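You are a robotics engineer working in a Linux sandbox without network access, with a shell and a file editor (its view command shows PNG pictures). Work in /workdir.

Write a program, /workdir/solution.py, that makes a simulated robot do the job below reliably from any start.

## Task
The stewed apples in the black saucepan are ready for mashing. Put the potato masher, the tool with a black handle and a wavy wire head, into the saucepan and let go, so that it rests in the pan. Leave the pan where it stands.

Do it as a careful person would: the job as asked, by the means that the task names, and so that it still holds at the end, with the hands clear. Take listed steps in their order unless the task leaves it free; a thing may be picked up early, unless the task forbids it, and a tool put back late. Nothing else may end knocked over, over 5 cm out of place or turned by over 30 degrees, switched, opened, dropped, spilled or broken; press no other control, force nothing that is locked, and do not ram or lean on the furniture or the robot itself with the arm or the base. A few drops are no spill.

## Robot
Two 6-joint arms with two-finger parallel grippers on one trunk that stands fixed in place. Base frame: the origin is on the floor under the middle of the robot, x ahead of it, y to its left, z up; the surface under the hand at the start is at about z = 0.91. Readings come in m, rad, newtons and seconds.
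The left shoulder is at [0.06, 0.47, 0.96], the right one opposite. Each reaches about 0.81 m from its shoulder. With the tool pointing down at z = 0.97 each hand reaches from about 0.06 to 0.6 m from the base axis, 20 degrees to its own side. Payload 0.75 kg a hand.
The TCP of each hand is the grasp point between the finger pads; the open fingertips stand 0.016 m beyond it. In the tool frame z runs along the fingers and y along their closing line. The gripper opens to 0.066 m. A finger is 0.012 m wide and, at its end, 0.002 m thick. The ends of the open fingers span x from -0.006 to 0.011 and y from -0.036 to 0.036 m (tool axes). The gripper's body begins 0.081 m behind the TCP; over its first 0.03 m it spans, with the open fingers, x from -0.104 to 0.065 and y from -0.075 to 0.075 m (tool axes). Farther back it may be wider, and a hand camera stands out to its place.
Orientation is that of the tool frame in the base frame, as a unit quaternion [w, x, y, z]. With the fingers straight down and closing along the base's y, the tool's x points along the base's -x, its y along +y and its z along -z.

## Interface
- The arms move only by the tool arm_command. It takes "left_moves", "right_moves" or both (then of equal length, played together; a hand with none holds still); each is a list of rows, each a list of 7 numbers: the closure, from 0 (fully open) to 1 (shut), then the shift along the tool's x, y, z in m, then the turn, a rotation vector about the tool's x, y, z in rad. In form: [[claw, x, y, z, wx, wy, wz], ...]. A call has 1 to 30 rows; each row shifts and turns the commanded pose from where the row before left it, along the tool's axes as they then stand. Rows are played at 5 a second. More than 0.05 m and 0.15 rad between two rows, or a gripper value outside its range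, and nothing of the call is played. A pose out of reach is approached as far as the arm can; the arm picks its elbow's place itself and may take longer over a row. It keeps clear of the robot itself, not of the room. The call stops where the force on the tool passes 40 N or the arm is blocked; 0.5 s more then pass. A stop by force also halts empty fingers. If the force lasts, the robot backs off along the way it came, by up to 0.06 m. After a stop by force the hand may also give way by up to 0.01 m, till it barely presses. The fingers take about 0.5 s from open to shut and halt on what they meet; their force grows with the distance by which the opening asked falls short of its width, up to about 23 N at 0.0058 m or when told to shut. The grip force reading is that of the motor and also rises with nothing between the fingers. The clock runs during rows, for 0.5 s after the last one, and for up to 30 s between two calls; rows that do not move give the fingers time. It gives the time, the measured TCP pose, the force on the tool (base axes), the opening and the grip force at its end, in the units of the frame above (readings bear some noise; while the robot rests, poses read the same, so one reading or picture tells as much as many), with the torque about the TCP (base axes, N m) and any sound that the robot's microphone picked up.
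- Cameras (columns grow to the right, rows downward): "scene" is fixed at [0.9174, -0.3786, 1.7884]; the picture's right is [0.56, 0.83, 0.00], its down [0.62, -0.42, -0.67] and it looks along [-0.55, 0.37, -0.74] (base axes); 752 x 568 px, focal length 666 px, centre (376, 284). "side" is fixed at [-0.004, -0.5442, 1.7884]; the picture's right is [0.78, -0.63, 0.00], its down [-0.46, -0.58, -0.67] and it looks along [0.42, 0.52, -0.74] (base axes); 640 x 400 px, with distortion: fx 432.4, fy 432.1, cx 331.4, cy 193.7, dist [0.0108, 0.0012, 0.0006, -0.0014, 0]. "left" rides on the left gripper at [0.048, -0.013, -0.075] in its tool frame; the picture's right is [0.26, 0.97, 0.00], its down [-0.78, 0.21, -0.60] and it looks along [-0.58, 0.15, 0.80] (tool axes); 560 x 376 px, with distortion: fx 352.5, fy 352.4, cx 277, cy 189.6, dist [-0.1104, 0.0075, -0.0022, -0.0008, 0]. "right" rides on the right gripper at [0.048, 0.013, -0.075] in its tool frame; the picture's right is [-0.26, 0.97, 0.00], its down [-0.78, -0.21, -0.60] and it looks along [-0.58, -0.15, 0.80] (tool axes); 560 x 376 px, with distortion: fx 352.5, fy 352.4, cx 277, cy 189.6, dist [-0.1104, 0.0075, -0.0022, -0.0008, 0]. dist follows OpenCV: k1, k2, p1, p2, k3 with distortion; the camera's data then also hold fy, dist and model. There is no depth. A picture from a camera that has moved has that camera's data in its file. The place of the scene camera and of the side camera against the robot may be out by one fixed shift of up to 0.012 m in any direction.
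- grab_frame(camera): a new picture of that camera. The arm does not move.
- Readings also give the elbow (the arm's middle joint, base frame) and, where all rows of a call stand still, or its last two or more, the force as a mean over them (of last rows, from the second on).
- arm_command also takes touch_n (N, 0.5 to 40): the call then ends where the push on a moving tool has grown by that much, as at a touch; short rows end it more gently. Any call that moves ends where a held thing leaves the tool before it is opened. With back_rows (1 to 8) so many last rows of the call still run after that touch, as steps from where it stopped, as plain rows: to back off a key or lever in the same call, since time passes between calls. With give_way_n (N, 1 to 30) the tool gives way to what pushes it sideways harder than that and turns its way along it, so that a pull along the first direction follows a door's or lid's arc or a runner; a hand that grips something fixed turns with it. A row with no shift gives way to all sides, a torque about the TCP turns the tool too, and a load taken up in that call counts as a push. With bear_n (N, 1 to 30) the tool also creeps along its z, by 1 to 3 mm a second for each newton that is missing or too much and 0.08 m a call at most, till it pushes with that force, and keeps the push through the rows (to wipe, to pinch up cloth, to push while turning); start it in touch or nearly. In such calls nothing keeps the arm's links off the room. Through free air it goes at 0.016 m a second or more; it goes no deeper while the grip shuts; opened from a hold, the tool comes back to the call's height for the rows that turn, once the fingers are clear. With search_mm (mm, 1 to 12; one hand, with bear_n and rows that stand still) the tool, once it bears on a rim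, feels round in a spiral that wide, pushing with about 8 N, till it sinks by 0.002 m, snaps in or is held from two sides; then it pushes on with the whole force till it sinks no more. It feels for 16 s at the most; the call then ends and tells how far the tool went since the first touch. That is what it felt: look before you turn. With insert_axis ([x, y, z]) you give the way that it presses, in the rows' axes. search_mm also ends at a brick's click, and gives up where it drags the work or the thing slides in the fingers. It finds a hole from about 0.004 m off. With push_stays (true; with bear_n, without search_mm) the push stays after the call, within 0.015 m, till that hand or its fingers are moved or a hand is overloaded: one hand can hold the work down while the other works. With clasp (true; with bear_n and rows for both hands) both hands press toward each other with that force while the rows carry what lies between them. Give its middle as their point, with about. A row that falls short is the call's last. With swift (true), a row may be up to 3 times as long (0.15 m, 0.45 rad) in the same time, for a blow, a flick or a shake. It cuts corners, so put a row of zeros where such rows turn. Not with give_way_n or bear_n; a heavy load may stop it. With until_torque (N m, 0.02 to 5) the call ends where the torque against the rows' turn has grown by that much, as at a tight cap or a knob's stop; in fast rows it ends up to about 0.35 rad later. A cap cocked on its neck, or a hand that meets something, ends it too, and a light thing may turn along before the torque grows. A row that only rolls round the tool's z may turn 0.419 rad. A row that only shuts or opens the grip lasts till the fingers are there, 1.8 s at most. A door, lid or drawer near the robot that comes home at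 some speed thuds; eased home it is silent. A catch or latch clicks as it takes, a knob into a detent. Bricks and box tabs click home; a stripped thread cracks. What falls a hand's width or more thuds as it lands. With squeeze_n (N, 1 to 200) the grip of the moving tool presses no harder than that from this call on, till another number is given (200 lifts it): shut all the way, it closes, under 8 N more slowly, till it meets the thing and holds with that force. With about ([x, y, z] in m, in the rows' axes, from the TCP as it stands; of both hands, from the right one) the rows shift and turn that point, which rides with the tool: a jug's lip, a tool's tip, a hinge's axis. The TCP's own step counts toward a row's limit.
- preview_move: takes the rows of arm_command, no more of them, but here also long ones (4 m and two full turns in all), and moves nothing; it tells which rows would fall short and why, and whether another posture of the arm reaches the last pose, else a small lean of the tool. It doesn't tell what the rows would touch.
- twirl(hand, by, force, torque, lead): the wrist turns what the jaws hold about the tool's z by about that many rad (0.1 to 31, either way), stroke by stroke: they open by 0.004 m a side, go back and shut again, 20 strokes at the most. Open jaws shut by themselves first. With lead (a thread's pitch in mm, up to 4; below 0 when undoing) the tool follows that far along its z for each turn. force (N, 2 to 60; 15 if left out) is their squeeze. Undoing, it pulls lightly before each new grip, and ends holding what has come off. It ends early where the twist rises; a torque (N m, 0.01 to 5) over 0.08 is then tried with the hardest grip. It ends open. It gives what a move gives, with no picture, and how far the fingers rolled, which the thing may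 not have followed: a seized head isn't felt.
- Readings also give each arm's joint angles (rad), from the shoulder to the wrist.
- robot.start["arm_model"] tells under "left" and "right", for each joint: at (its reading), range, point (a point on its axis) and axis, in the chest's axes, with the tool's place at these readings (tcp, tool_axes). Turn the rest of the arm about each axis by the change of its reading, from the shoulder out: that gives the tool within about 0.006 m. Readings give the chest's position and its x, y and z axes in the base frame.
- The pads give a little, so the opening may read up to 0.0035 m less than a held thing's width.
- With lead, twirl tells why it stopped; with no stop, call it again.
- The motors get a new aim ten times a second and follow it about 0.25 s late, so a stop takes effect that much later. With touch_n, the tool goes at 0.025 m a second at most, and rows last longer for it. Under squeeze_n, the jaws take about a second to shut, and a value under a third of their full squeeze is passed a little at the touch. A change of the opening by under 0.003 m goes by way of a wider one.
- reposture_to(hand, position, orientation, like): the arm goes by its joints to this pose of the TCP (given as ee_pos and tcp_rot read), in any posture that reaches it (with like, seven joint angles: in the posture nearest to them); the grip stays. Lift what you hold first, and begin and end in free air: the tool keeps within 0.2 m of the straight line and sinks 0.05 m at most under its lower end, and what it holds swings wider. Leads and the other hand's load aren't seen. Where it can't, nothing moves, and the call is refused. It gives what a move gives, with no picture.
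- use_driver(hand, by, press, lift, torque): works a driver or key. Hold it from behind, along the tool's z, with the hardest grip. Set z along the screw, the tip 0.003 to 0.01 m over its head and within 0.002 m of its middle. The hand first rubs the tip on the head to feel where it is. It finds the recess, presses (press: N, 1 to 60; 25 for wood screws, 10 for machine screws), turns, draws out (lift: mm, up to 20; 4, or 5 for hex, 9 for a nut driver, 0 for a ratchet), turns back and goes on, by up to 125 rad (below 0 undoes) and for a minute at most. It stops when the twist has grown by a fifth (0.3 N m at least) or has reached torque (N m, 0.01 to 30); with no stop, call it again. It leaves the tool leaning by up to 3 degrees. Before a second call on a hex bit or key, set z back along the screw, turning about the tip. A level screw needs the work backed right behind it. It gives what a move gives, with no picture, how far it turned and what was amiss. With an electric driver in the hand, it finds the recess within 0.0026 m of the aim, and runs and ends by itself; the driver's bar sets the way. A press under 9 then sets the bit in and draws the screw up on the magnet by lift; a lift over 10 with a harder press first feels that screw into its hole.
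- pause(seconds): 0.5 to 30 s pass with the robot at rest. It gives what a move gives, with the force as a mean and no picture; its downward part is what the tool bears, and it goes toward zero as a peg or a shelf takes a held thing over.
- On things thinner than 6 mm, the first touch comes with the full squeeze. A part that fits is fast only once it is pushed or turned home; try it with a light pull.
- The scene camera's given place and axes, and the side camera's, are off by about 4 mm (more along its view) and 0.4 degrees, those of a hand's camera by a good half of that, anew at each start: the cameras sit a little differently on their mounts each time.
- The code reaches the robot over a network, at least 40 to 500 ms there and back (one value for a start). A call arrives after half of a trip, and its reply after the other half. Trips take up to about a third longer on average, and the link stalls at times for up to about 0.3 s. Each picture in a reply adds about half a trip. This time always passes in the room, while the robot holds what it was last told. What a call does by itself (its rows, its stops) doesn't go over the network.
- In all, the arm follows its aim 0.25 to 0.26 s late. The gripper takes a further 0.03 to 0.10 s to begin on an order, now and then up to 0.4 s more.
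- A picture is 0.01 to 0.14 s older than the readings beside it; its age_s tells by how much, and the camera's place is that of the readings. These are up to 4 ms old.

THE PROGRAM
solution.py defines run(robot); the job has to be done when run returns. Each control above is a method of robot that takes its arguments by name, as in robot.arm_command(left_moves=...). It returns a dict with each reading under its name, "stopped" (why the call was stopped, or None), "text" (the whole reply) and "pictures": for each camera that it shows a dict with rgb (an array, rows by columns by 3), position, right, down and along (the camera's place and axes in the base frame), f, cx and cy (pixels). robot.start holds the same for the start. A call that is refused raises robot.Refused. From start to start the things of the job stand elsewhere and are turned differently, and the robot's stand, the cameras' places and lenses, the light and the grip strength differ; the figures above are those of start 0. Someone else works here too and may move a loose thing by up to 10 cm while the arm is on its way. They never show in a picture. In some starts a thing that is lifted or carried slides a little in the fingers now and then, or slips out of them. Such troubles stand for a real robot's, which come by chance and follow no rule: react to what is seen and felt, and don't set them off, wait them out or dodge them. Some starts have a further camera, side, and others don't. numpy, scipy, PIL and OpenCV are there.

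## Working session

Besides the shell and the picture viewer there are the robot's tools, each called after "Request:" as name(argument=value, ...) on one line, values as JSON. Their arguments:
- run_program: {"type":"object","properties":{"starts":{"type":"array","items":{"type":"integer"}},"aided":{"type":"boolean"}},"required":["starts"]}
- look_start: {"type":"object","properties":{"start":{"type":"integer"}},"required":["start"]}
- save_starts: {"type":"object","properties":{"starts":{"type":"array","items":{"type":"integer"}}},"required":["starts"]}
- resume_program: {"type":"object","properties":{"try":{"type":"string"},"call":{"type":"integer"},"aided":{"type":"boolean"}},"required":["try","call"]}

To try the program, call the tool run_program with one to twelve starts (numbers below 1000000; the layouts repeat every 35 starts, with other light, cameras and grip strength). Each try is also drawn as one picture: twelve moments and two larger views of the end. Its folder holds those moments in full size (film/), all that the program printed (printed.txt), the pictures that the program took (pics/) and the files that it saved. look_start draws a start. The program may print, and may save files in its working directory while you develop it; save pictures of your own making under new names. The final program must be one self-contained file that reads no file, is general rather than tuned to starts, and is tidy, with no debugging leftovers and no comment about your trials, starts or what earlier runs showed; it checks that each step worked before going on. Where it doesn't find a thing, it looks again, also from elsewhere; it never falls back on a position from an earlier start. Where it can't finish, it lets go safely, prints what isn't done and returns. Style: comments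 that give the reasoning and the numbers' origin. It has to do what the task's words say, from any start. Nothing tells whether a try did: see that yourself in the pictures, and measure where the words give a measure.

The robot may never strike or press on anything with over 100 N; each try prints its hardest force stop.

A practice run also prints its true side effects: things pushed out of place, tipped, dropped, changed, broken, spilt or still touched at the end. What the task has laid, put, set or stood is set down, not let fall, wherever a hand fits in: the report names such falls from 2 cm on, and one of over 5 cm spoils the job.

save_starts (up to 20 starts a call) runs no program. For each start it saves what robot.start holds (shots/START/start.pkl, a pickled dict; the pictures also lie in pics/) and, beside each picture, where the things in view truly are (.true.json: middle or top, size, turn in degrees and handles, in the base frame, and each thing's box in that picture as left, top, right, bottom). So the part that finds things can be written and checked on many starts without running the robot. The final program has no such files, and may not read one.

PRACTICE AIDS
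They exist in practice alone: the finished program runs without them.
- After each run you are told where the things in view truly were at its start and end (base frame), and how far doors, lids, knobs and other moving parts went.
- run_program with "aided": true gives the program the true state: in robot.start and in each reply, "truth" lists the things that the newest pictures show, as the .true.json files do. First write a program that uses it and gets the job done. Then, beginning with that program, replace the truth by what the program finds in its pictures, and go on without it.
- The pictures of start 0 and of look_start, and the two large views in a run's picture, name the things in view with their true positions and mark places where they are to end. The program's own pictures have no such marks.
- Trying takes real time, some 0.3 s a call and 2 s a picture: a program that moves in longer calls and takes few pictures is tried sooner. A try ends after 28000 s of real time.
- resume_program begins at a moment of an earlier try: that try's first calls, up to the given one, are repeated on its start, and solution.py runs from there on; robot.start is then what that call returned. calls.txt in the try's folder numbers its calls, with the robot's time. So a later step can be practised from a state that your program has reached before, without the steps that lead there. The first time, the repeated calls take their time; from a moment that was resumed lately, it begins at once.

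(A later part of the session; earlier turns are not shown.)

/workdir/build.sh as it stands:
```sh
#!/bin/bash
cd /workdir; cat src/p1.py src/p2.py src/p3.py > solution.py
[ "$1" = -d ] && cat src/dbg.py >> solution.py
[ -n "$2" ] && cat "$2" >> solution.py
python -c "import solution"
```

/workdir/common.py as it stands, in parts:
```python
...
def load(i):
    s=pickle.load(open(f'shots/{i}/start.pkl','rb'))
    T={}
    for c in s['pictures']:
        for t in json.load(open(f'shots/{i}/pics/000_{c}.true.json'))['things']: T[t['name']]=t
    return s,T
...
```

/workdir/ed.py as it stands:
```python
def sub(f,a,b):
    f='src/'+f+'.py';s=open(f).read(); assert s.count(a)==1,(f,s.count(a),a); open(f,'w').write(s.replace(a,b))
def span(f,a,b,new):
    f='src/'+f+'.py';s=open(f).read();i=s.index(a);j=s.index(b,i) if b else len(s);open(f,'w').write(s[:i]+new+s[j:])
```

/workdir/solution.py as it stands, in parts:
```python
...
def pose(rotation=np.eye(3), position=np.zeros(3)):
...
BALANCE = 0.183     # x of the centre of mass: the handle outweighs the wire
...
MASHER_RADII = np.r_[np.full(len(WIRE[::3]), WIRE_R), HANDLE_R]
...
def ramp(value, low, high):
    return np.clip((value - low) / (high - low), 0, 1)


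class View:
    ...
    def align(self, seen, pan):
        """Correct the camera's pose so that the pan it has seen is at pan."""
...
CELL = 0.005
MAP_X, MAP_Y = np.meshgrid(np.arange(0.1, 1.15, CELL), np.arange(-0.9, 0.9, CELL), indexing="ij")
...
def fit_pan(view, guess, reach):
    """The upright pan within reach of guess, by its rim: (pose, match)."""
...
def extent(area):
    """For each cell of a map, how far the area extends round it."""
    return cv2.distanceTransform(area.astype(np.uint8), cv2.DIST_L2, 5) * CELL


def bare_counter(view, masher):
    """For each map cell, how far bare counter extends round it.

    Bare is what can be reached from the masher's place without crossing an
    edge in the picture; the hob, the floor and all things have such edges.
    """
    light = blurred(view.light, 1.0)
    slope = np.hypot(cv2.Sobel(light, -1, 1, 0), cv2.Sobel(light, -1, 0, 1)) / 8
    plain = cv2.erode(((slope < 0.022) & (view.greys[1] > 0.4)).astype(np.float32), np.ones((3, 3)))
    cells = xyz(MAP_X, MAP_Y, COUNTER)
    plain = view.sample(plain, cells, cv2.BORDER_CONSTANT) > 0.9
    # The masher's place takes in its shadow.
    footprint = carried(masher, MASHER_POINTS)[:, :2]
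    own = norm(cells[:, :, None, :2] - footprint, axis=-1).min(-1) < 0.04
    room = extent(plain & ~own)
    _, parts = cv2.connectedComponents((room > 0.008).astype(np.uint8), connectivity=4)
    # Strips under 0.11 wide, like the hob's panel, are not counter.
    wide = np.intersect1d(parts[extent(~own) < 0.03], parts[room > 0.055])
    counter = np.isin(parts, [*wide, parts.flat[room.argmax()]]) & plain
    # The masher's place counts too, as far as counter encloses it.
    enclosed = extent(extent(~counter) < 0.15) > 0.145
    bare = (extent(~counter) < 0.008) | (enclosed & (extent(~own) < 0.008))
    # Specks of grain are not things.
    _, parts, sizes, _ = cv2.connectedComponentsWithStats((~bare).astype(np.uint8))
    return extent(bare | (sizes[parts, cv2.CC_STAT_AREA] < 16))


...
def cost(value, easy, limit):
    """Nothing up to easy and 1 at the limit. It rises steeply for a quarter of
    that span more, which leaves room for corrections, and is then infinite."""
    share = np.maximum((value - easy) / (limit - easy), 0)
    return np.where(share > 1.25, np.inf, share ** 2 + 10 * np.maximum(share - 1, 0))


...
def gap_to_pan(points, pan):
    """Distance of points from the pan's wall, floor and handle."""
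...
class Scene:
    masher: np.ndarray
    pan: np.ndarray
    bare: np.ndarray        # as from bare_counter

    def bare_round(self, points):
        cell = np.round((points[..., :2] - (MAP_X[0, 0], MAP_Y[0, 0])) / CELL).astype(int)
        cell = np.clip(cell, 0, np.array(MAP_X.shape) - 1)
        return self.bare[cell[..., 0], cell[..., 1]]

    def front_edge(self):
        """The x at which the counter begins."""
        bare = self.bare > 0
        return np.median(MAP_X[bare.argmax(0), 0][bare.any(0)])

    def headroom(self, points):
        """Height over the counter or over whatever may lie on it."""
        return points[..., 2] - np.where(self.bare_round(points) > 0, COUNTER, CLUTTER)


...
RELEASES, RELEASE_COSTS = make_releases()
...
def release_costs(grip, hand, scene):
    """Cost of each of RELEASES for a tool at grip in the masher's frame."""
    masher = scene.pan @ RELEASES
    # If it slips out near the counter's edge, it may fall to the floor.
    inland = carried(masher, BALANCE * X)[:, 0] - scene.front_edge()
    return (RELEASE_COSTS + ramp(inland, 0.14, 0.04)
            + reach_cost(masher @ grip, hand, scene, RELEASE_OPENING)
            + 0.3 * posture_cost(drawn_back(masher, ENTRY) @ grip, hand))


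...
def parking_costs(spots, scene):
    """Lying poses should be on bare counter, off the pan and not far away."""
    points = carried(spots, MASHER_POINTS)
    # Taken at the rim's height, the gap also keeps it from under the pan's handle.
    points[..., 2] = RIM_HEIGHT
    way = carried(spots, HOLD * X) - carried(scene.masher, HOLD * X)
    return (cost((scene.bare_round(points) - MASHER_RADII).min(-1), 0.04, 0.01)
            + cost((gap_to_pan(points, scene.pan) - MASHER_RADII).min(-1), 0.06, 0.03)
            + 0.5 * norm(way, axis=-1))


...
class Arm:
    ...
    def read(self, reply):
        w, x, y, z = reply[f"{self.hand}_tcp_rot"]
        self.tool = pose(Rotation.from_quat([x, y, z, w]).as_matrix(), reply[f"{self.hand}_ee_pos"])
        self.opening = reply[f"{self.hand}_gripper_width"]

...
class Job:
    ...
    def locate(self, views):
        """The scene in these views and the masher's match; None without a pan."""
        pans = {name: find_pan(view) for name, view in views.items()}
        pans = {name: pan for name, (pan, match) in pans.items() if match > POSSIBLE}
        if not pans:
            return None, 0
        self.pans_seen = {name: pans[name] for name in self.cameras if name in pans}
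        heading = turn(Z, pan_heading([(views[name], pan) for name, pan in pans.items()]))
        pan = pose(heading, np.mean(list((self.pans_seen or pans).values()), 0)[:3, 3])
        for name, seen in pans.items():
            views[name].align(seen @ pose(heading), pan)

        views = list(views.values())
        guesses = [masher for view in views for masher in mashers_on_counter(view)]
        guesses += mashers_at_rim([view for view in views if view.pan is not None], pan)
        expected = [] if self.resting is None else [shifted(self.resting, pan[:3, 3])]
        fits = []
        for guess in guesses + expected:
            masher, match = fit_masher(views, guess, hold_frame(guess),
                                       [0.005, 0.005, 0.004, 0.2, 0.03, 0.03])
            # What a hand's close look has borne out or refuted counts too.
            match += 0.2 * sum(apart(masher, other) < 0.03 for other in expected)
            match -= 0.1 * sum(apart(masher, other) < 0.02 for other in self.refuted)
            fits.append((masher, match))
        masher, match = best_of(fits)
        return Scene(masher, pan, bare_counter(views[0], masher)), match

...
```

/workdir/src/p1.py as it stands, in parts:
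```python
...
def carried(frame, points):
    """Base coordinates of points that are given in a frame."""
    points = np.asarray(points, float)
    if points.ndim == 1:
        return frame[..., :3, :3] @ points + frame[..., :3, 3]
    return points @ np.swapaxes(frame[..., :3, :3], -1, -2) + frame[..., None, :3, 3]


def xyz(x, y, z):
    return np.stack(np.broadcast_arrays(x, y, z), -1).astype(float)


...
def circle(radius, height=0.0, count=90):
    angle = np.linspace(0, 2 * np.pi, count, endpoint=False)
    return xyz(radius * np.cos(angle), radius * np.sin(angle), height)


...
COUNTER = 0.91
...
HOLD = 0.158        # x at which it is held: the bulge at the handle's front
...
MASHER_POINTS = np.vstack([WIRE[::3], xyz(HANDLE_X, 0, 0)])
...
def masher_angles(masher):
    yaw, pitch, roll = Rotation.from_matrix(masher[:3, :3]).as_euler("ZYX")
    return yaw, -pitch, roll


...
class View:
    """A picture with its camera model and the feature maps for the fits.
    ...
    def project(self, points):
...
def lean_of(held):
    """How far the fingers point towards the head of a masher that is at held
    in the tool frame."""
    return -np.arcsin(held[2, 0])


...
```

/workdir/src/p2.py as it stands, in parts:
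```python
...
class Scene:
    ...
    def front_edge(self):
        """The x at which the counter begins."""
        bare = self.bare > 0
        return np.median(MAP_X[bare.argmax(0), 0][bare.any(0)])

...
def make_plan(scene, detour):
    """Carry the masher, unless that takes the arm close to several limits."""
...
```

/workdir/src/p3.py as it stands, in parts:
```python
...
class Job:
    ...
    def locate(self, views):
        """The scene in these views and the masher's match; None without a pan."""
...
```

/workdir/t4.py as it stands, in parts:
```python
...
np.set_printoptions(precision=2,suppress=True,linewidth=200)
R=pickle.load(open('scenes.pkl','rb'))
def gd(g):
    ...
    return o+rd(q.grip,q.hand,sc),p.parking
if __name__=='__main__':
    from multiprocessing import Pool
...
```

```bash
cd /workdir; cat > ends.py <<'E'
import sys,glob,cv2,numpy as np
ims=[]
for d in sorted(glob.glob(f'runs/{sys.argv[1]}_*')):
    im=cv2.imread(d+'/film.png')[600:1000,55:585];im=cv2.resize(im,(424,320),interpolation=cv2.INTER_AREA)
    cv2.putText(im,d.split('start')[1],(5,22),0,.8,(0,255,255),2);ims.append(im)
while len(ims)%4: ims.append(ims[0]*0)
cv2.imwrite('v/z.png',np.vstack([np.hstack(ims[i:i+4]) for i in range(0,len(ims),4)]))
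E
python ends.py 022; for s in 3611 3648 3833; do echo == $s; grep -n -i -B2 -A1 "stop" runs/022_start$s/calls.txt | cut -c1-200 | head -24; done; head -12 runs/022_start3611/calls.txt | cut -c1-160
```

```text
== 3611
== 3648
== 3833
1 0.1 s grab_frame
2 0.4 s grab_frame
3 27.9 s arm_command
4 28.0 s grab_frame
5 30.1 s arm_command
6 30.1 s grab_frame
7 32.5 s arm_command
8 33.5 s arm_command
9 34.5 s arm_command
10 35.3 s arm_command
11 37.1 s arm_command
12 38.7 s arm_command
```

View /workdir/v/z.png

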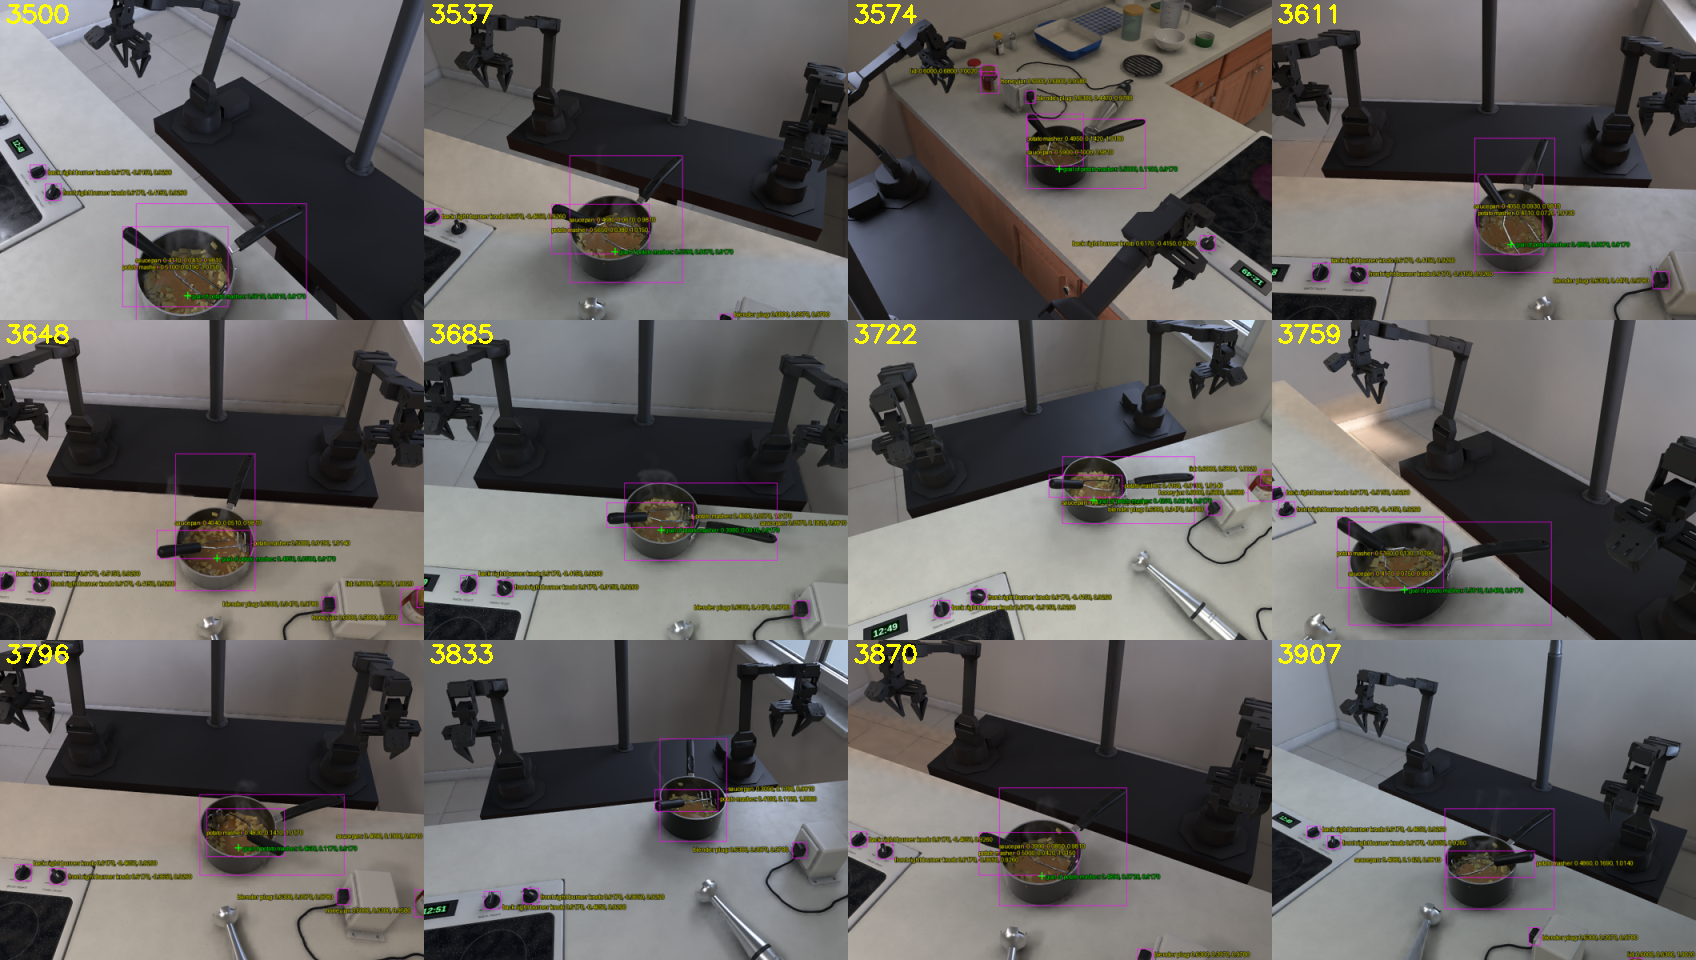

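View /workdir/runs/022_start3907/film.png

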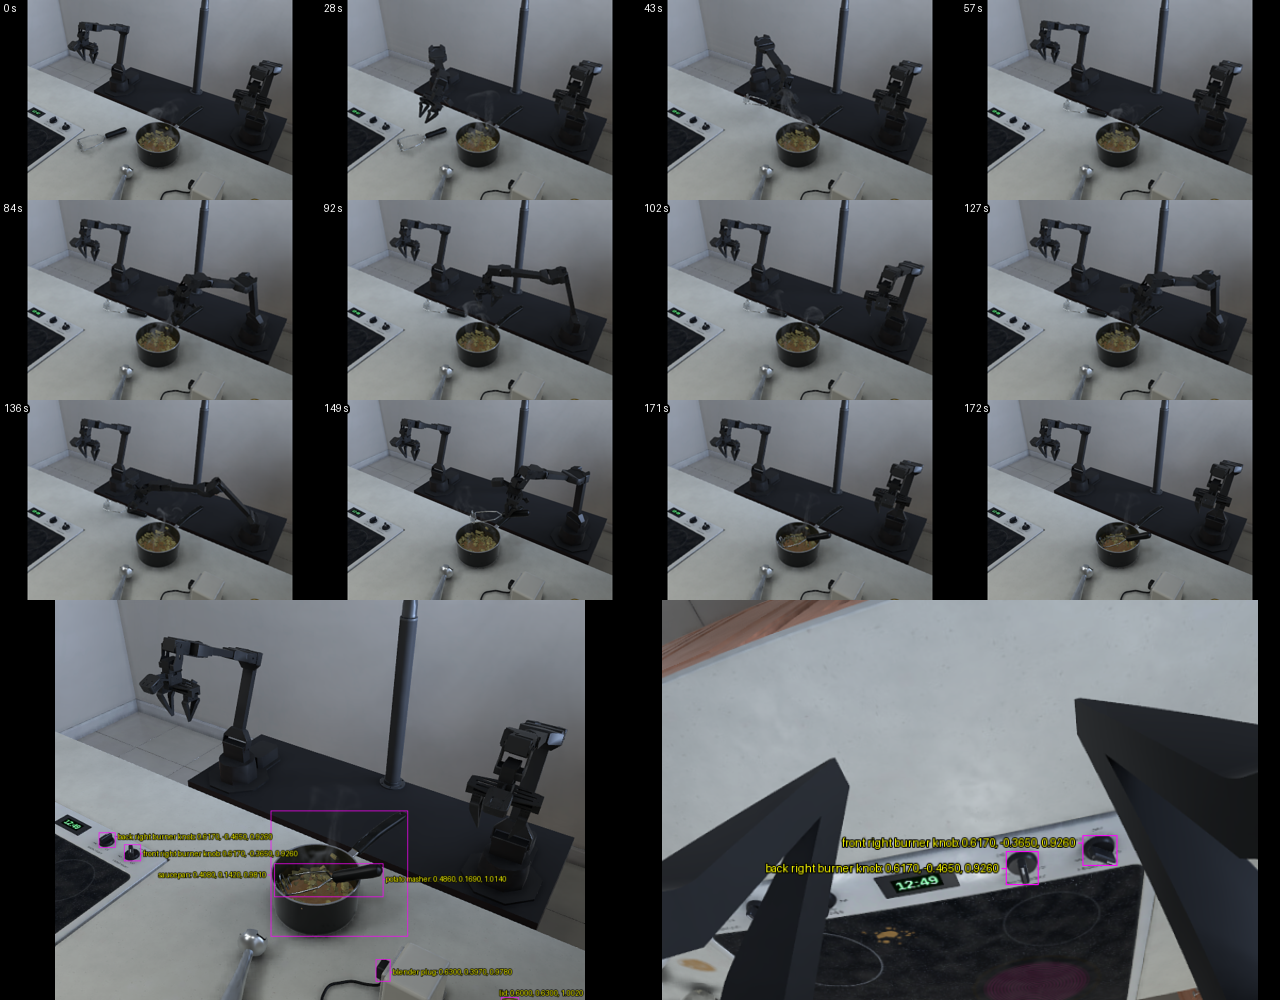

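```bash
cd /workdir; export OMP_NUM_THREADS=1; ls runs/022_start3907/pics | grep png | tr '\n' ' '; cat > rp.py <<'E'
import json,glob,sys,cv2,numpy as np
from solution import *
np.set_printoptions(precision=3,suppress=True,linewidth=200)
def pic(f):
    j=json.load(open(f[:-4]+'.json'));j['rgb']=cv2.imread(f)[...,::-1];return j
E
python - <<'E'
from rp import *
f=sorted(glob.glob('runs/022_start3907/pics/*scene.png'))
print(open(f[0][:-4]+'.json').read()[:600])
E
```

```text
000_left.png 000_right.png 000_scene.png 000_side.png 001_scene.png 002_side.png 005_right.png 007_right.png 012_right.png 015_right.png 024_scene.png 025_side.png 028_scene.png 029_side.png 030_left.png 034_left.png 038_scene.png 039_side.png 042_scene.png 043_side.png 044_left.png 046_left.png 049_left.png 053_left.png 056_left.png 057_scene.png 058_side.png 060_left.png 063_left.png 066_left.png 070_left.png 073_scene.png 074_side.png {"position": [1.2857, 0.6537, 1.878], "right": [-0.5446, 0.8387, 0.0], "down": [0.472, 0.3066, -0.8266], "along": [-0.6932, -0.4502, -0.5628], "f": 780.3, "cx": 376.0, "cy": 284.0, "age_s": 0.046}
```

```bash
cd /workdir; export OMP_NUM_THREADS=1; python - <<'E'
from rp import *
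import pickle
d='runs/022_start3907/pics/'
class R: pass
r=R();r.start=pickle.load(open('shots/0/start.pkl','rb'))
ims=[]
for a,b in (('001','002'),('024','025'),('028','029'),('038','039')):
    j=Job(r);V={'scene':View(pic(d+a+'_scene.png')),'side':View(pic(d+b+'_side.png'))}
    S,m=j.locate(V);print(a,m,carried(S.masher,HOLD*X),np.degrees(masher_angles(S.masher)),S.front_edge())
    if a=='001':
        p=make_plan(S,1);print(p.hand,p.cost,carried(p.parking,HOLD*X),np.degrees(masher_angles(p.parking)),np.degrees(lean_of(inv(p.grip))))
    for n,k in (('scene',a),('side',b)):
        px=V[n].project(xyz(*np.meshgrid(np.arange(.7,.2,-.0015),np.arange(.25,-.35,-.0015),indexing='ij'),COUNTER))
        im=cv2.remap(cv2.imread(d+k+'_'+n+'.png'),px,None,1)
        for q in carried(p.parking,MASHER_POINTS): cv2.circle(im,(int((.25-q[1])/.0015),int((.7-q[0])/.0015)),1,(0,0,255),-1)
        ims.append(im)
cv2.imwrite('v/z.png',np.vstack([np.hstack(ims[0::2]),np.hstack(ims[1::2])]))
E
```

```text
001 0.5329024791717529 [ 0.537 -0.134  0.938] [157.029  -4.045   0.56 ] 0.28500000000000014
right 3.1386087510673892 [ 0.325 -0.15   0.93 ] [105.  -4.   0.] 22.0
024 0.4144535958766937 [0.272 0.106 0.929] [-100.059   -5.514   48.573] 0.29000000000000015
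028 0.4249848425388336 [0.273 0.111 0.931] [-98.686  -3.848  48.476] 0.29000000000000015
038 0.38814619183540344 [ 0.317 -0.166  0.935] [104.025  -5.612   2.756] 0.29000000000000015
```

View /workdir/v/z.png

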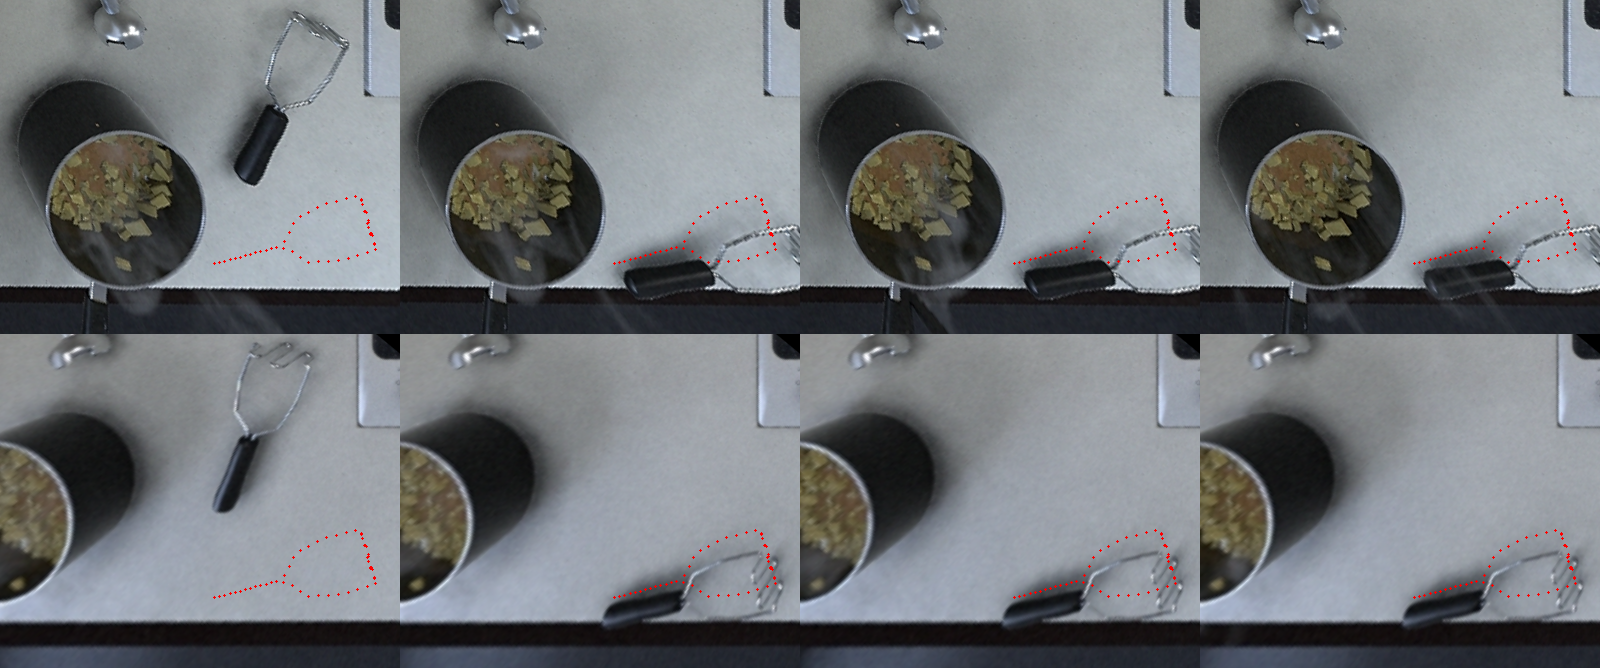

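```bash
cd /workdir; export OMP_NUM_THREADS=1; cp solution.py sol_022.py; python - <<'E'
from ed import *
sub('p1','''    """For each map cell, how far bare counter extends round it.
''','''    """The map cells in which this view shows bare counter.
''')
sub('p1','''    return extent(bare | (sizes[parts, cv2.CC_STAT_AREA] < 16))''','''    return bare | (sizes[parts, cv2.CC_STAT_AREA] < 16)''')
sub('p2','''    bare: np.ndarray        # as from bare_counter''','''    bare: np.ndarray        # for each map cell, how far bare counter extends round it''')
sub('p2','''    def front_edge(self):
        """The x at which the counter begins."""
        bare = self.bare > 0
        return np.median(MAP_X[bare.argmax(0), 0][bare.any(0)])
''','''    def inland(self, masher):
        """How far behind the counter's front edge the centre of mass is."""
        bare = self.bare > 0
        edge = np.median(MAP_X[bare.argmax(0), 0][bare.any(0)])
        return carried(masher, BALANCE * X)[..., 0] - edge
''')
sub('p2','''    inland = carried(masher, BALANCE * X)[:, 0] - scene.front_edge()
    return (RELEASE_COSTS + ramp(inland, 0.14, 0.04)''','''    return (RELEASE_COSTS + ramp(scene.inland(masher), 0.14, 0.04)''')
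sub('p2','''    """Lying poses should be on bare counter, off the pan and not far away."""''','''    """Lying poses should be on bare counter, off its edge and the pan, and
    not far away."""''')
sub('p2','''            + cost((gap_to_pan(points, scene.pan) - MASHER_RADII).min(-1), 0.06, 0.03)
''','''            + 2 * cost(scene.inland(spots), 0.12, 0.04)
            + cost((gap_to_pan(points, scene.pan) - MASHER_RADII).min(-1), 0.06, 0.03)
''')
sub('p3','''        return Scene(masher, pan, bare_counter(views[0], masher)), match''','''        bare = np.any([bare_counter(view, masher) for view in views if not view.on_hand], 0)
        return Scene(masher, pan, extent(bare)), match''')
E
./build.sh; cat > t20.py <<'E'
from rp import *
import pickle,os
from dataclasses import replace
R=pickle.load(open('scenes.pkl','rb'))
D={}
for d in sorted(glob.glob('runs/*_start*'))+glob.glob('shots/*'):
    try: n=int(d.split('start')[-1].split('/')[-1])
    except: continue
    if os.path.exists(d+'/pics/000_scene.png'): D[n]=d
def maps(n):
    m,p=R[n%35][:2];o=[]
    for c in ('scene','side'):
        f=D[n]+f'/pics/000_{c}.png'
        if os.path.exists(f):
            v=View(pic(f));s,_=fit_pan(v,pose(position=p[:3,3]),.03);v.align(s@pose(p[:3,:3]),p);o.append(bare_counter(v,m))
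    return o
if __name__=='__main__':
    from multiprocessing import Pool
    N=sorted(D,key=lambda n:(n%35,n));B=dict(zip(N,Pool(2).map(maps,N)));pickle.dump(B,open('bares.pkl','wb'));print(len(B),sum(len(b)==1 for b in B.values()))
    ims=[]
    for n in N:
        b=B[n];im=np.zeros(b[0].shape+(3,),np.uint8);im[b[0],1]=200
        if len(b)>1: im[b[1],2]=220
        sc=Scene(R[n%35][0],R[n%35][1],extent(np.any(b,0)));e=-sc.inland(pose(position=-BALANCE*X));im[int((e-.1)/CELL),:]=255
        im=cv2.resize(im[:170,::][::-1,::-1].copy(),(180,85),interpolation=cv2.INTER_AREA);cv2.putText(im,str(n),(1,10),0,.35,(255,255,255));ims.append(im)
    while len(ims)%10: ims.append(ims[0]*0)
    cv2.imwrite('v/z.png',np.vstack([np.hstack(ims[i:i+10]) for i in range(0,len(ims),10)]))
E
time python t20.py
```

```text
89 0
real	0m50.103s
user	1m6.222s
sys	0m5.888s
```

View /workdir/v/z.png

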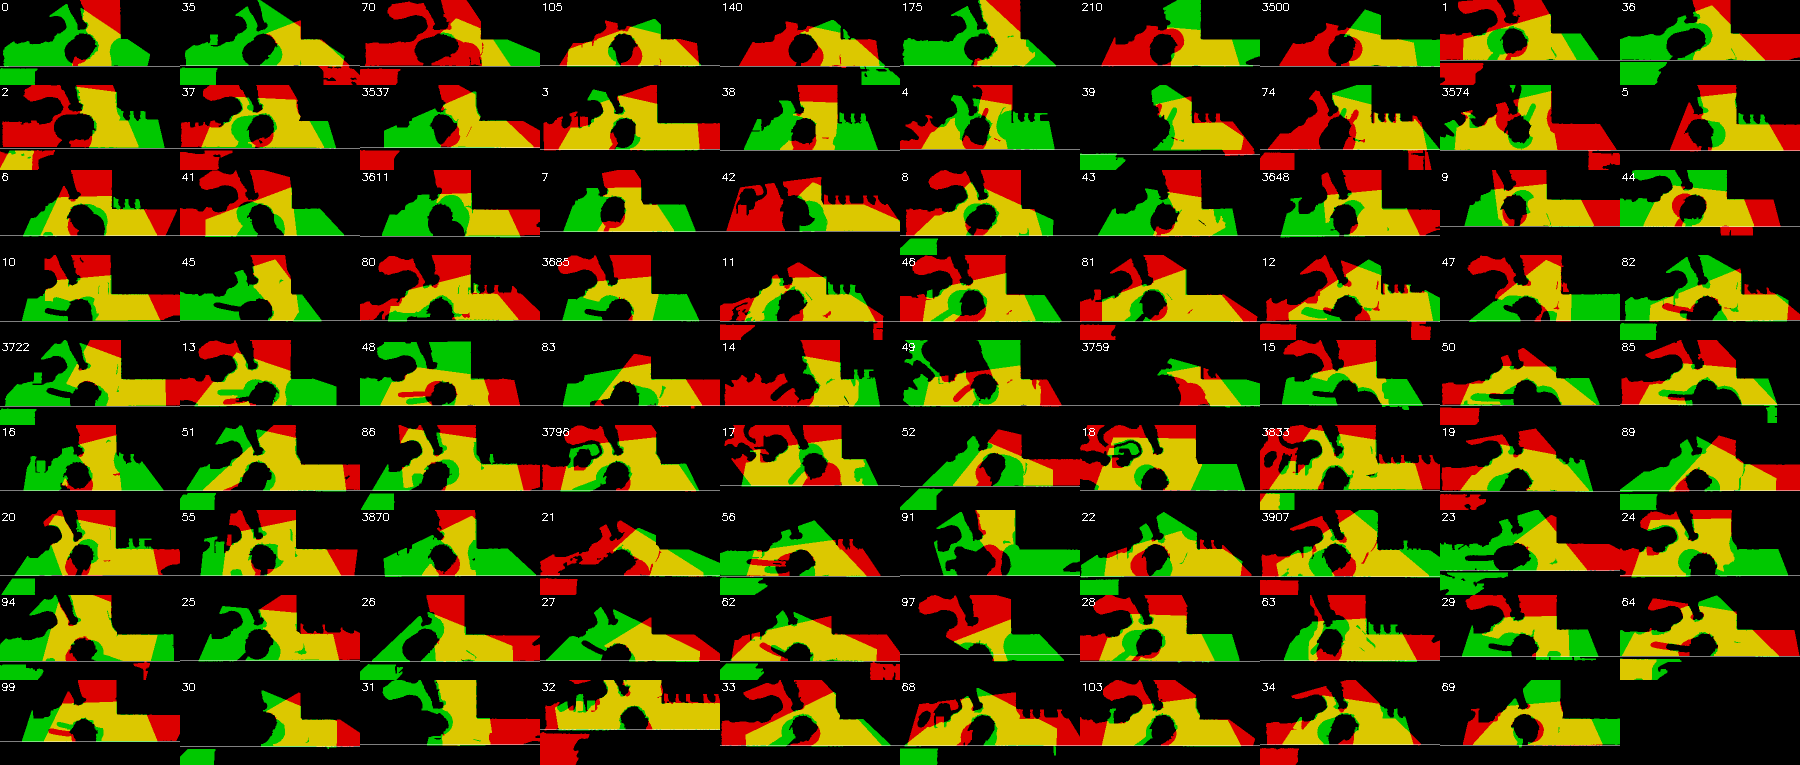

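```bash
cd /workdir; export OMP_NUM_THREADS=1; python - <<'E'
from ed import *
sub('p2','''        """How far behind the counter's front edge the centre of mass is."""
        bare = self.bare > 0
        edge = np.median(MAP_X[bare.argmax(0), 0][bare.any(0)])
''','''        """How far the centre of mass is behind the counter's front edge, which
        is at the x where the bare area widens fastest."""
        edge = MAP_X[np.gradient((self.bare > 0).sum(1)).argmax(), 0]
''')
E
./build.sh; cat > t21.py <<'E'
from rp import *
import pickle
from dataclasses import replace
R=pickle.load(open('scenes.pkl','rb'));B=pickle.load(open('bares.pkl','rb'))
def one(n,b):
    sc=Scene(R[n%35][0],R[n%35][1],extent(b));e=-sc.inland(pose(position=-BALANCE*X));q=make_plan(sc,1.);o='e%.0f %.1f%s'%(100*e,q.cost,q.hand[0]);d=1.
    while q.parking is not None:
        o+=' p%.0f'%(100*sc.inland(q.parking));sc=replace(sc,masher=q.parking);d+=.3;q=make_plan(sc,d);o+=' %.1f%s'%(q.cost,q.hand[0])
    return o+(' drag' if q.drag_to is not None else '')
def job(n): return '%4d %-27s| %-27s'%(n,one(n,np.any(B[n],0)),one(n,B[n][0]))
if __name__=='__main__':
    from multiprocessing import Pool
    O=Pool(2).map(job,list(B))
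    for a in O: print(a.rstrip())
E
time python t21.py
```

```text
   0 e29 2.0r                   | e29 2.0r
  35 e29 2.0r                   | e29 2.2r
  70 e29 2.2r                   | e29 2.2r
 105 e29 2.0r                   | e29 2.0r
 140 e28 2.0r                   | e29 2.0r
 175 e29 2.0r                   | e29 2.0r
 210 e29 2.0r                   | e29 2.0r
3500 e29 2.0r                   | e28 2.0r
   1 e35 1.8r p10 0.6l          | e35 2.0r p9 0.5l
  36 e35 1.8r p10 0.6l          | e35 1.8r p10 0.6l
   2 e32 2.8r p7 0.8l           | e32 3.5r p7 0.9l
  37 e31 2.6r p8 0.8l           | e31 3.1r p7 0.9l
3537 e32 3.1r p7 1.0l           | e32 3.6r
   3 e30 3.2r p21 1.8r          | e30 3.2r p21 1.8r
  38 e30 3.2r p21 1.8r          | e30 3.2r p18 1.8r
   4 e30 2.4r p9 0.3l           | e30 0.9r drag
  39 e30 2.4r p9 0.3l           | e30 3.4r p7 0.5l
  74 e30 0.7r drag              | e30 1.2r drag
3574 e30 2.3r p9 0.3l           | e30 3.1r p7 0.3l
   5 e29 0.8r drag              | e29 0.8r drag
   6 e29 2.0l                   | e29 2.0l
  41 e29 2.0l                   | e29 2.0l
3611 e28 1.9l                   | e28 1.9l
   7 e33 1.8r p10 0.3l          | e33 1.8r p10 0.3l
  42 e34 2.6r p7 0.3l           | e34 2.6r p7 0.3l
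   8 e29 1.7r                   | e29 1.7r
  43 e29 1.7r                   | e29 1.7r
3648 e29 1.7r                   | e29 1.7r
   9 e38 3.4r p12 2.7r p9 0.9l  | e38 3.6r p6 0.8l
  44 e38 3.3r p12 2.6r p9 0.9l  | e38 3.4r p11 2.6r p9 0.9l
  10 e29 2.2r p20 1.1r          | e29 2.2r p20 1.1r
  45 e29 2.2r p17 1.1r          | e29 2.2r p14 1.1r
  80 e29 2.2r p19 1.1r          | e29 2.2r p20 1.1r
3685 e29 2.2r p20 1.1r          | e29 2.2r p20 1.1r
  11 e29 1.1r p11 0.0l          | e28 1.2r p10 0.0l
  46 e28 1.1r p11 0.0l          | e28 1.3r p11 0.0l
  81 e28 1.1r p11 0.0l          | e28 1.5r p11 0.0l
  12 e29 1.3r p22 0.2r          | e29 1.3r p19 0.2r
  47 e29 1.3r p19 0.2r          | e29 1.3r p17 0.2r
  82 e29 1.3r p22 0.2r          | e29 1.3r p17 0.2r
3722 e29 1.3r p19 0.2r          | e29 1.3r p19 0.2r
  13 e29 0.8r                   | e29 0.8r
  48 e29 0.8r                   | e29 0.8r
  83 e29 0.8r                   | e29 0.8r
  14 e29 1.9r                   | e29 1.9r
  49 e29 1.9r                   | e29 1.9r
3759 e29 1.9r                   | e29 1.9r
  15 e30 0.7r                   | e30 0.7r
  50 e30 0.7r                   | e30 0.7r
  85 e30 0.7r                   | e30 0.7r
  16 e29 2.2r p9 0.8l           | e29 3.2r p9 1.1l
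  51 e29 2.1r p8 0.5l           | e29 2.2r p9 0.8l
  86 e29 2.2r p10 0.9l          | e29 2.2r p10 0.9l
3796 e29 2.1r p10 0.9l          | e29 2.4r p10 0.8l
  17 e34 1.2r                   | e34 1.2r
  52 e34 1.2r                   | e33 1.2r
  18 e29 1.7r p10 0.2l          | e29 1.7r p10 0.2l
3833 e30 3.0r p8 0.8l           | e30 3.0r p8 0.8l
  19 e29 2.3r                   | e29 2.3r
  89 e29 2.3r                   | e29 2.3r
  20 e29 2.7r p8 0.9l           | e29 3.3r p7 0.4l
  55 e29 3.2r p7 0.4l           | e29 3.3r p7 0.4l
3870 e29 3.4r p6 0.5l           | e29 3.8r p19 2.4r
  21 e29 1.6r                   | e29 1.8r
  56 e29 1.6r                   | e29 1.6r
  91 e29 1.8r                   | e29 1.8r
  22 e29 1.4r p10 0.1l          | e28 1.3r p10 0.1l
3907 e28 1.3r p10 0.1l          | e28 1.3r drag
  23 e35 3.5r p7 1.6l           | e35 3.5r p7 1.6l
  24 e29 0.4r drag              | e29 0.4r drag
  94 e29 0.4r drag              | e29 0.4r drag
  25 e29 1.8r p10 0.5l          | e29 1.8r p10 0.5l
  26 e28 1.1r p11 0.0l          | e28 1.1r p11 0.0l
  27 e29 1.3r                   | e29 1.3r
  62 e29 1.3r                   | e29 1.3r
  97 e29 1.3r                   | e29 1.3r
  28 e29 1.1r p11 0.0l          | e29 1.1r p11 0.0l
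  63 e29 1.1r p11 0.0l          | e29 1.1r p11 0.0l
  29 e33 1.0r                   | e33 1.0r
  64 e33 1.0r                   | e33 1.0r
  99 e33 1.0r                   | e33 1.0r
  30 e28 2.1r                   | e28 2.1r
  31 e30 1.3r p10 0.0l          | e30 1.3r p10 0.0l
  32 e45 12.0r drag             | e45 12.3r drag
  33 e29 1.8r                   | e29 1.9r
  68 e29 1.8r                   | e29 1.8r
 103 e29 1.8r                   | e29 1.8r
  34 e30 1.7r                   | e30 1.7r
  69 e29 1.7r                   | e30 1.7r
real	3m20.767s
user	4m29.202s
sys	0m54.962s
```

```bash
cd /workdir; ./build.sh -d
```

```text
(no output)
```

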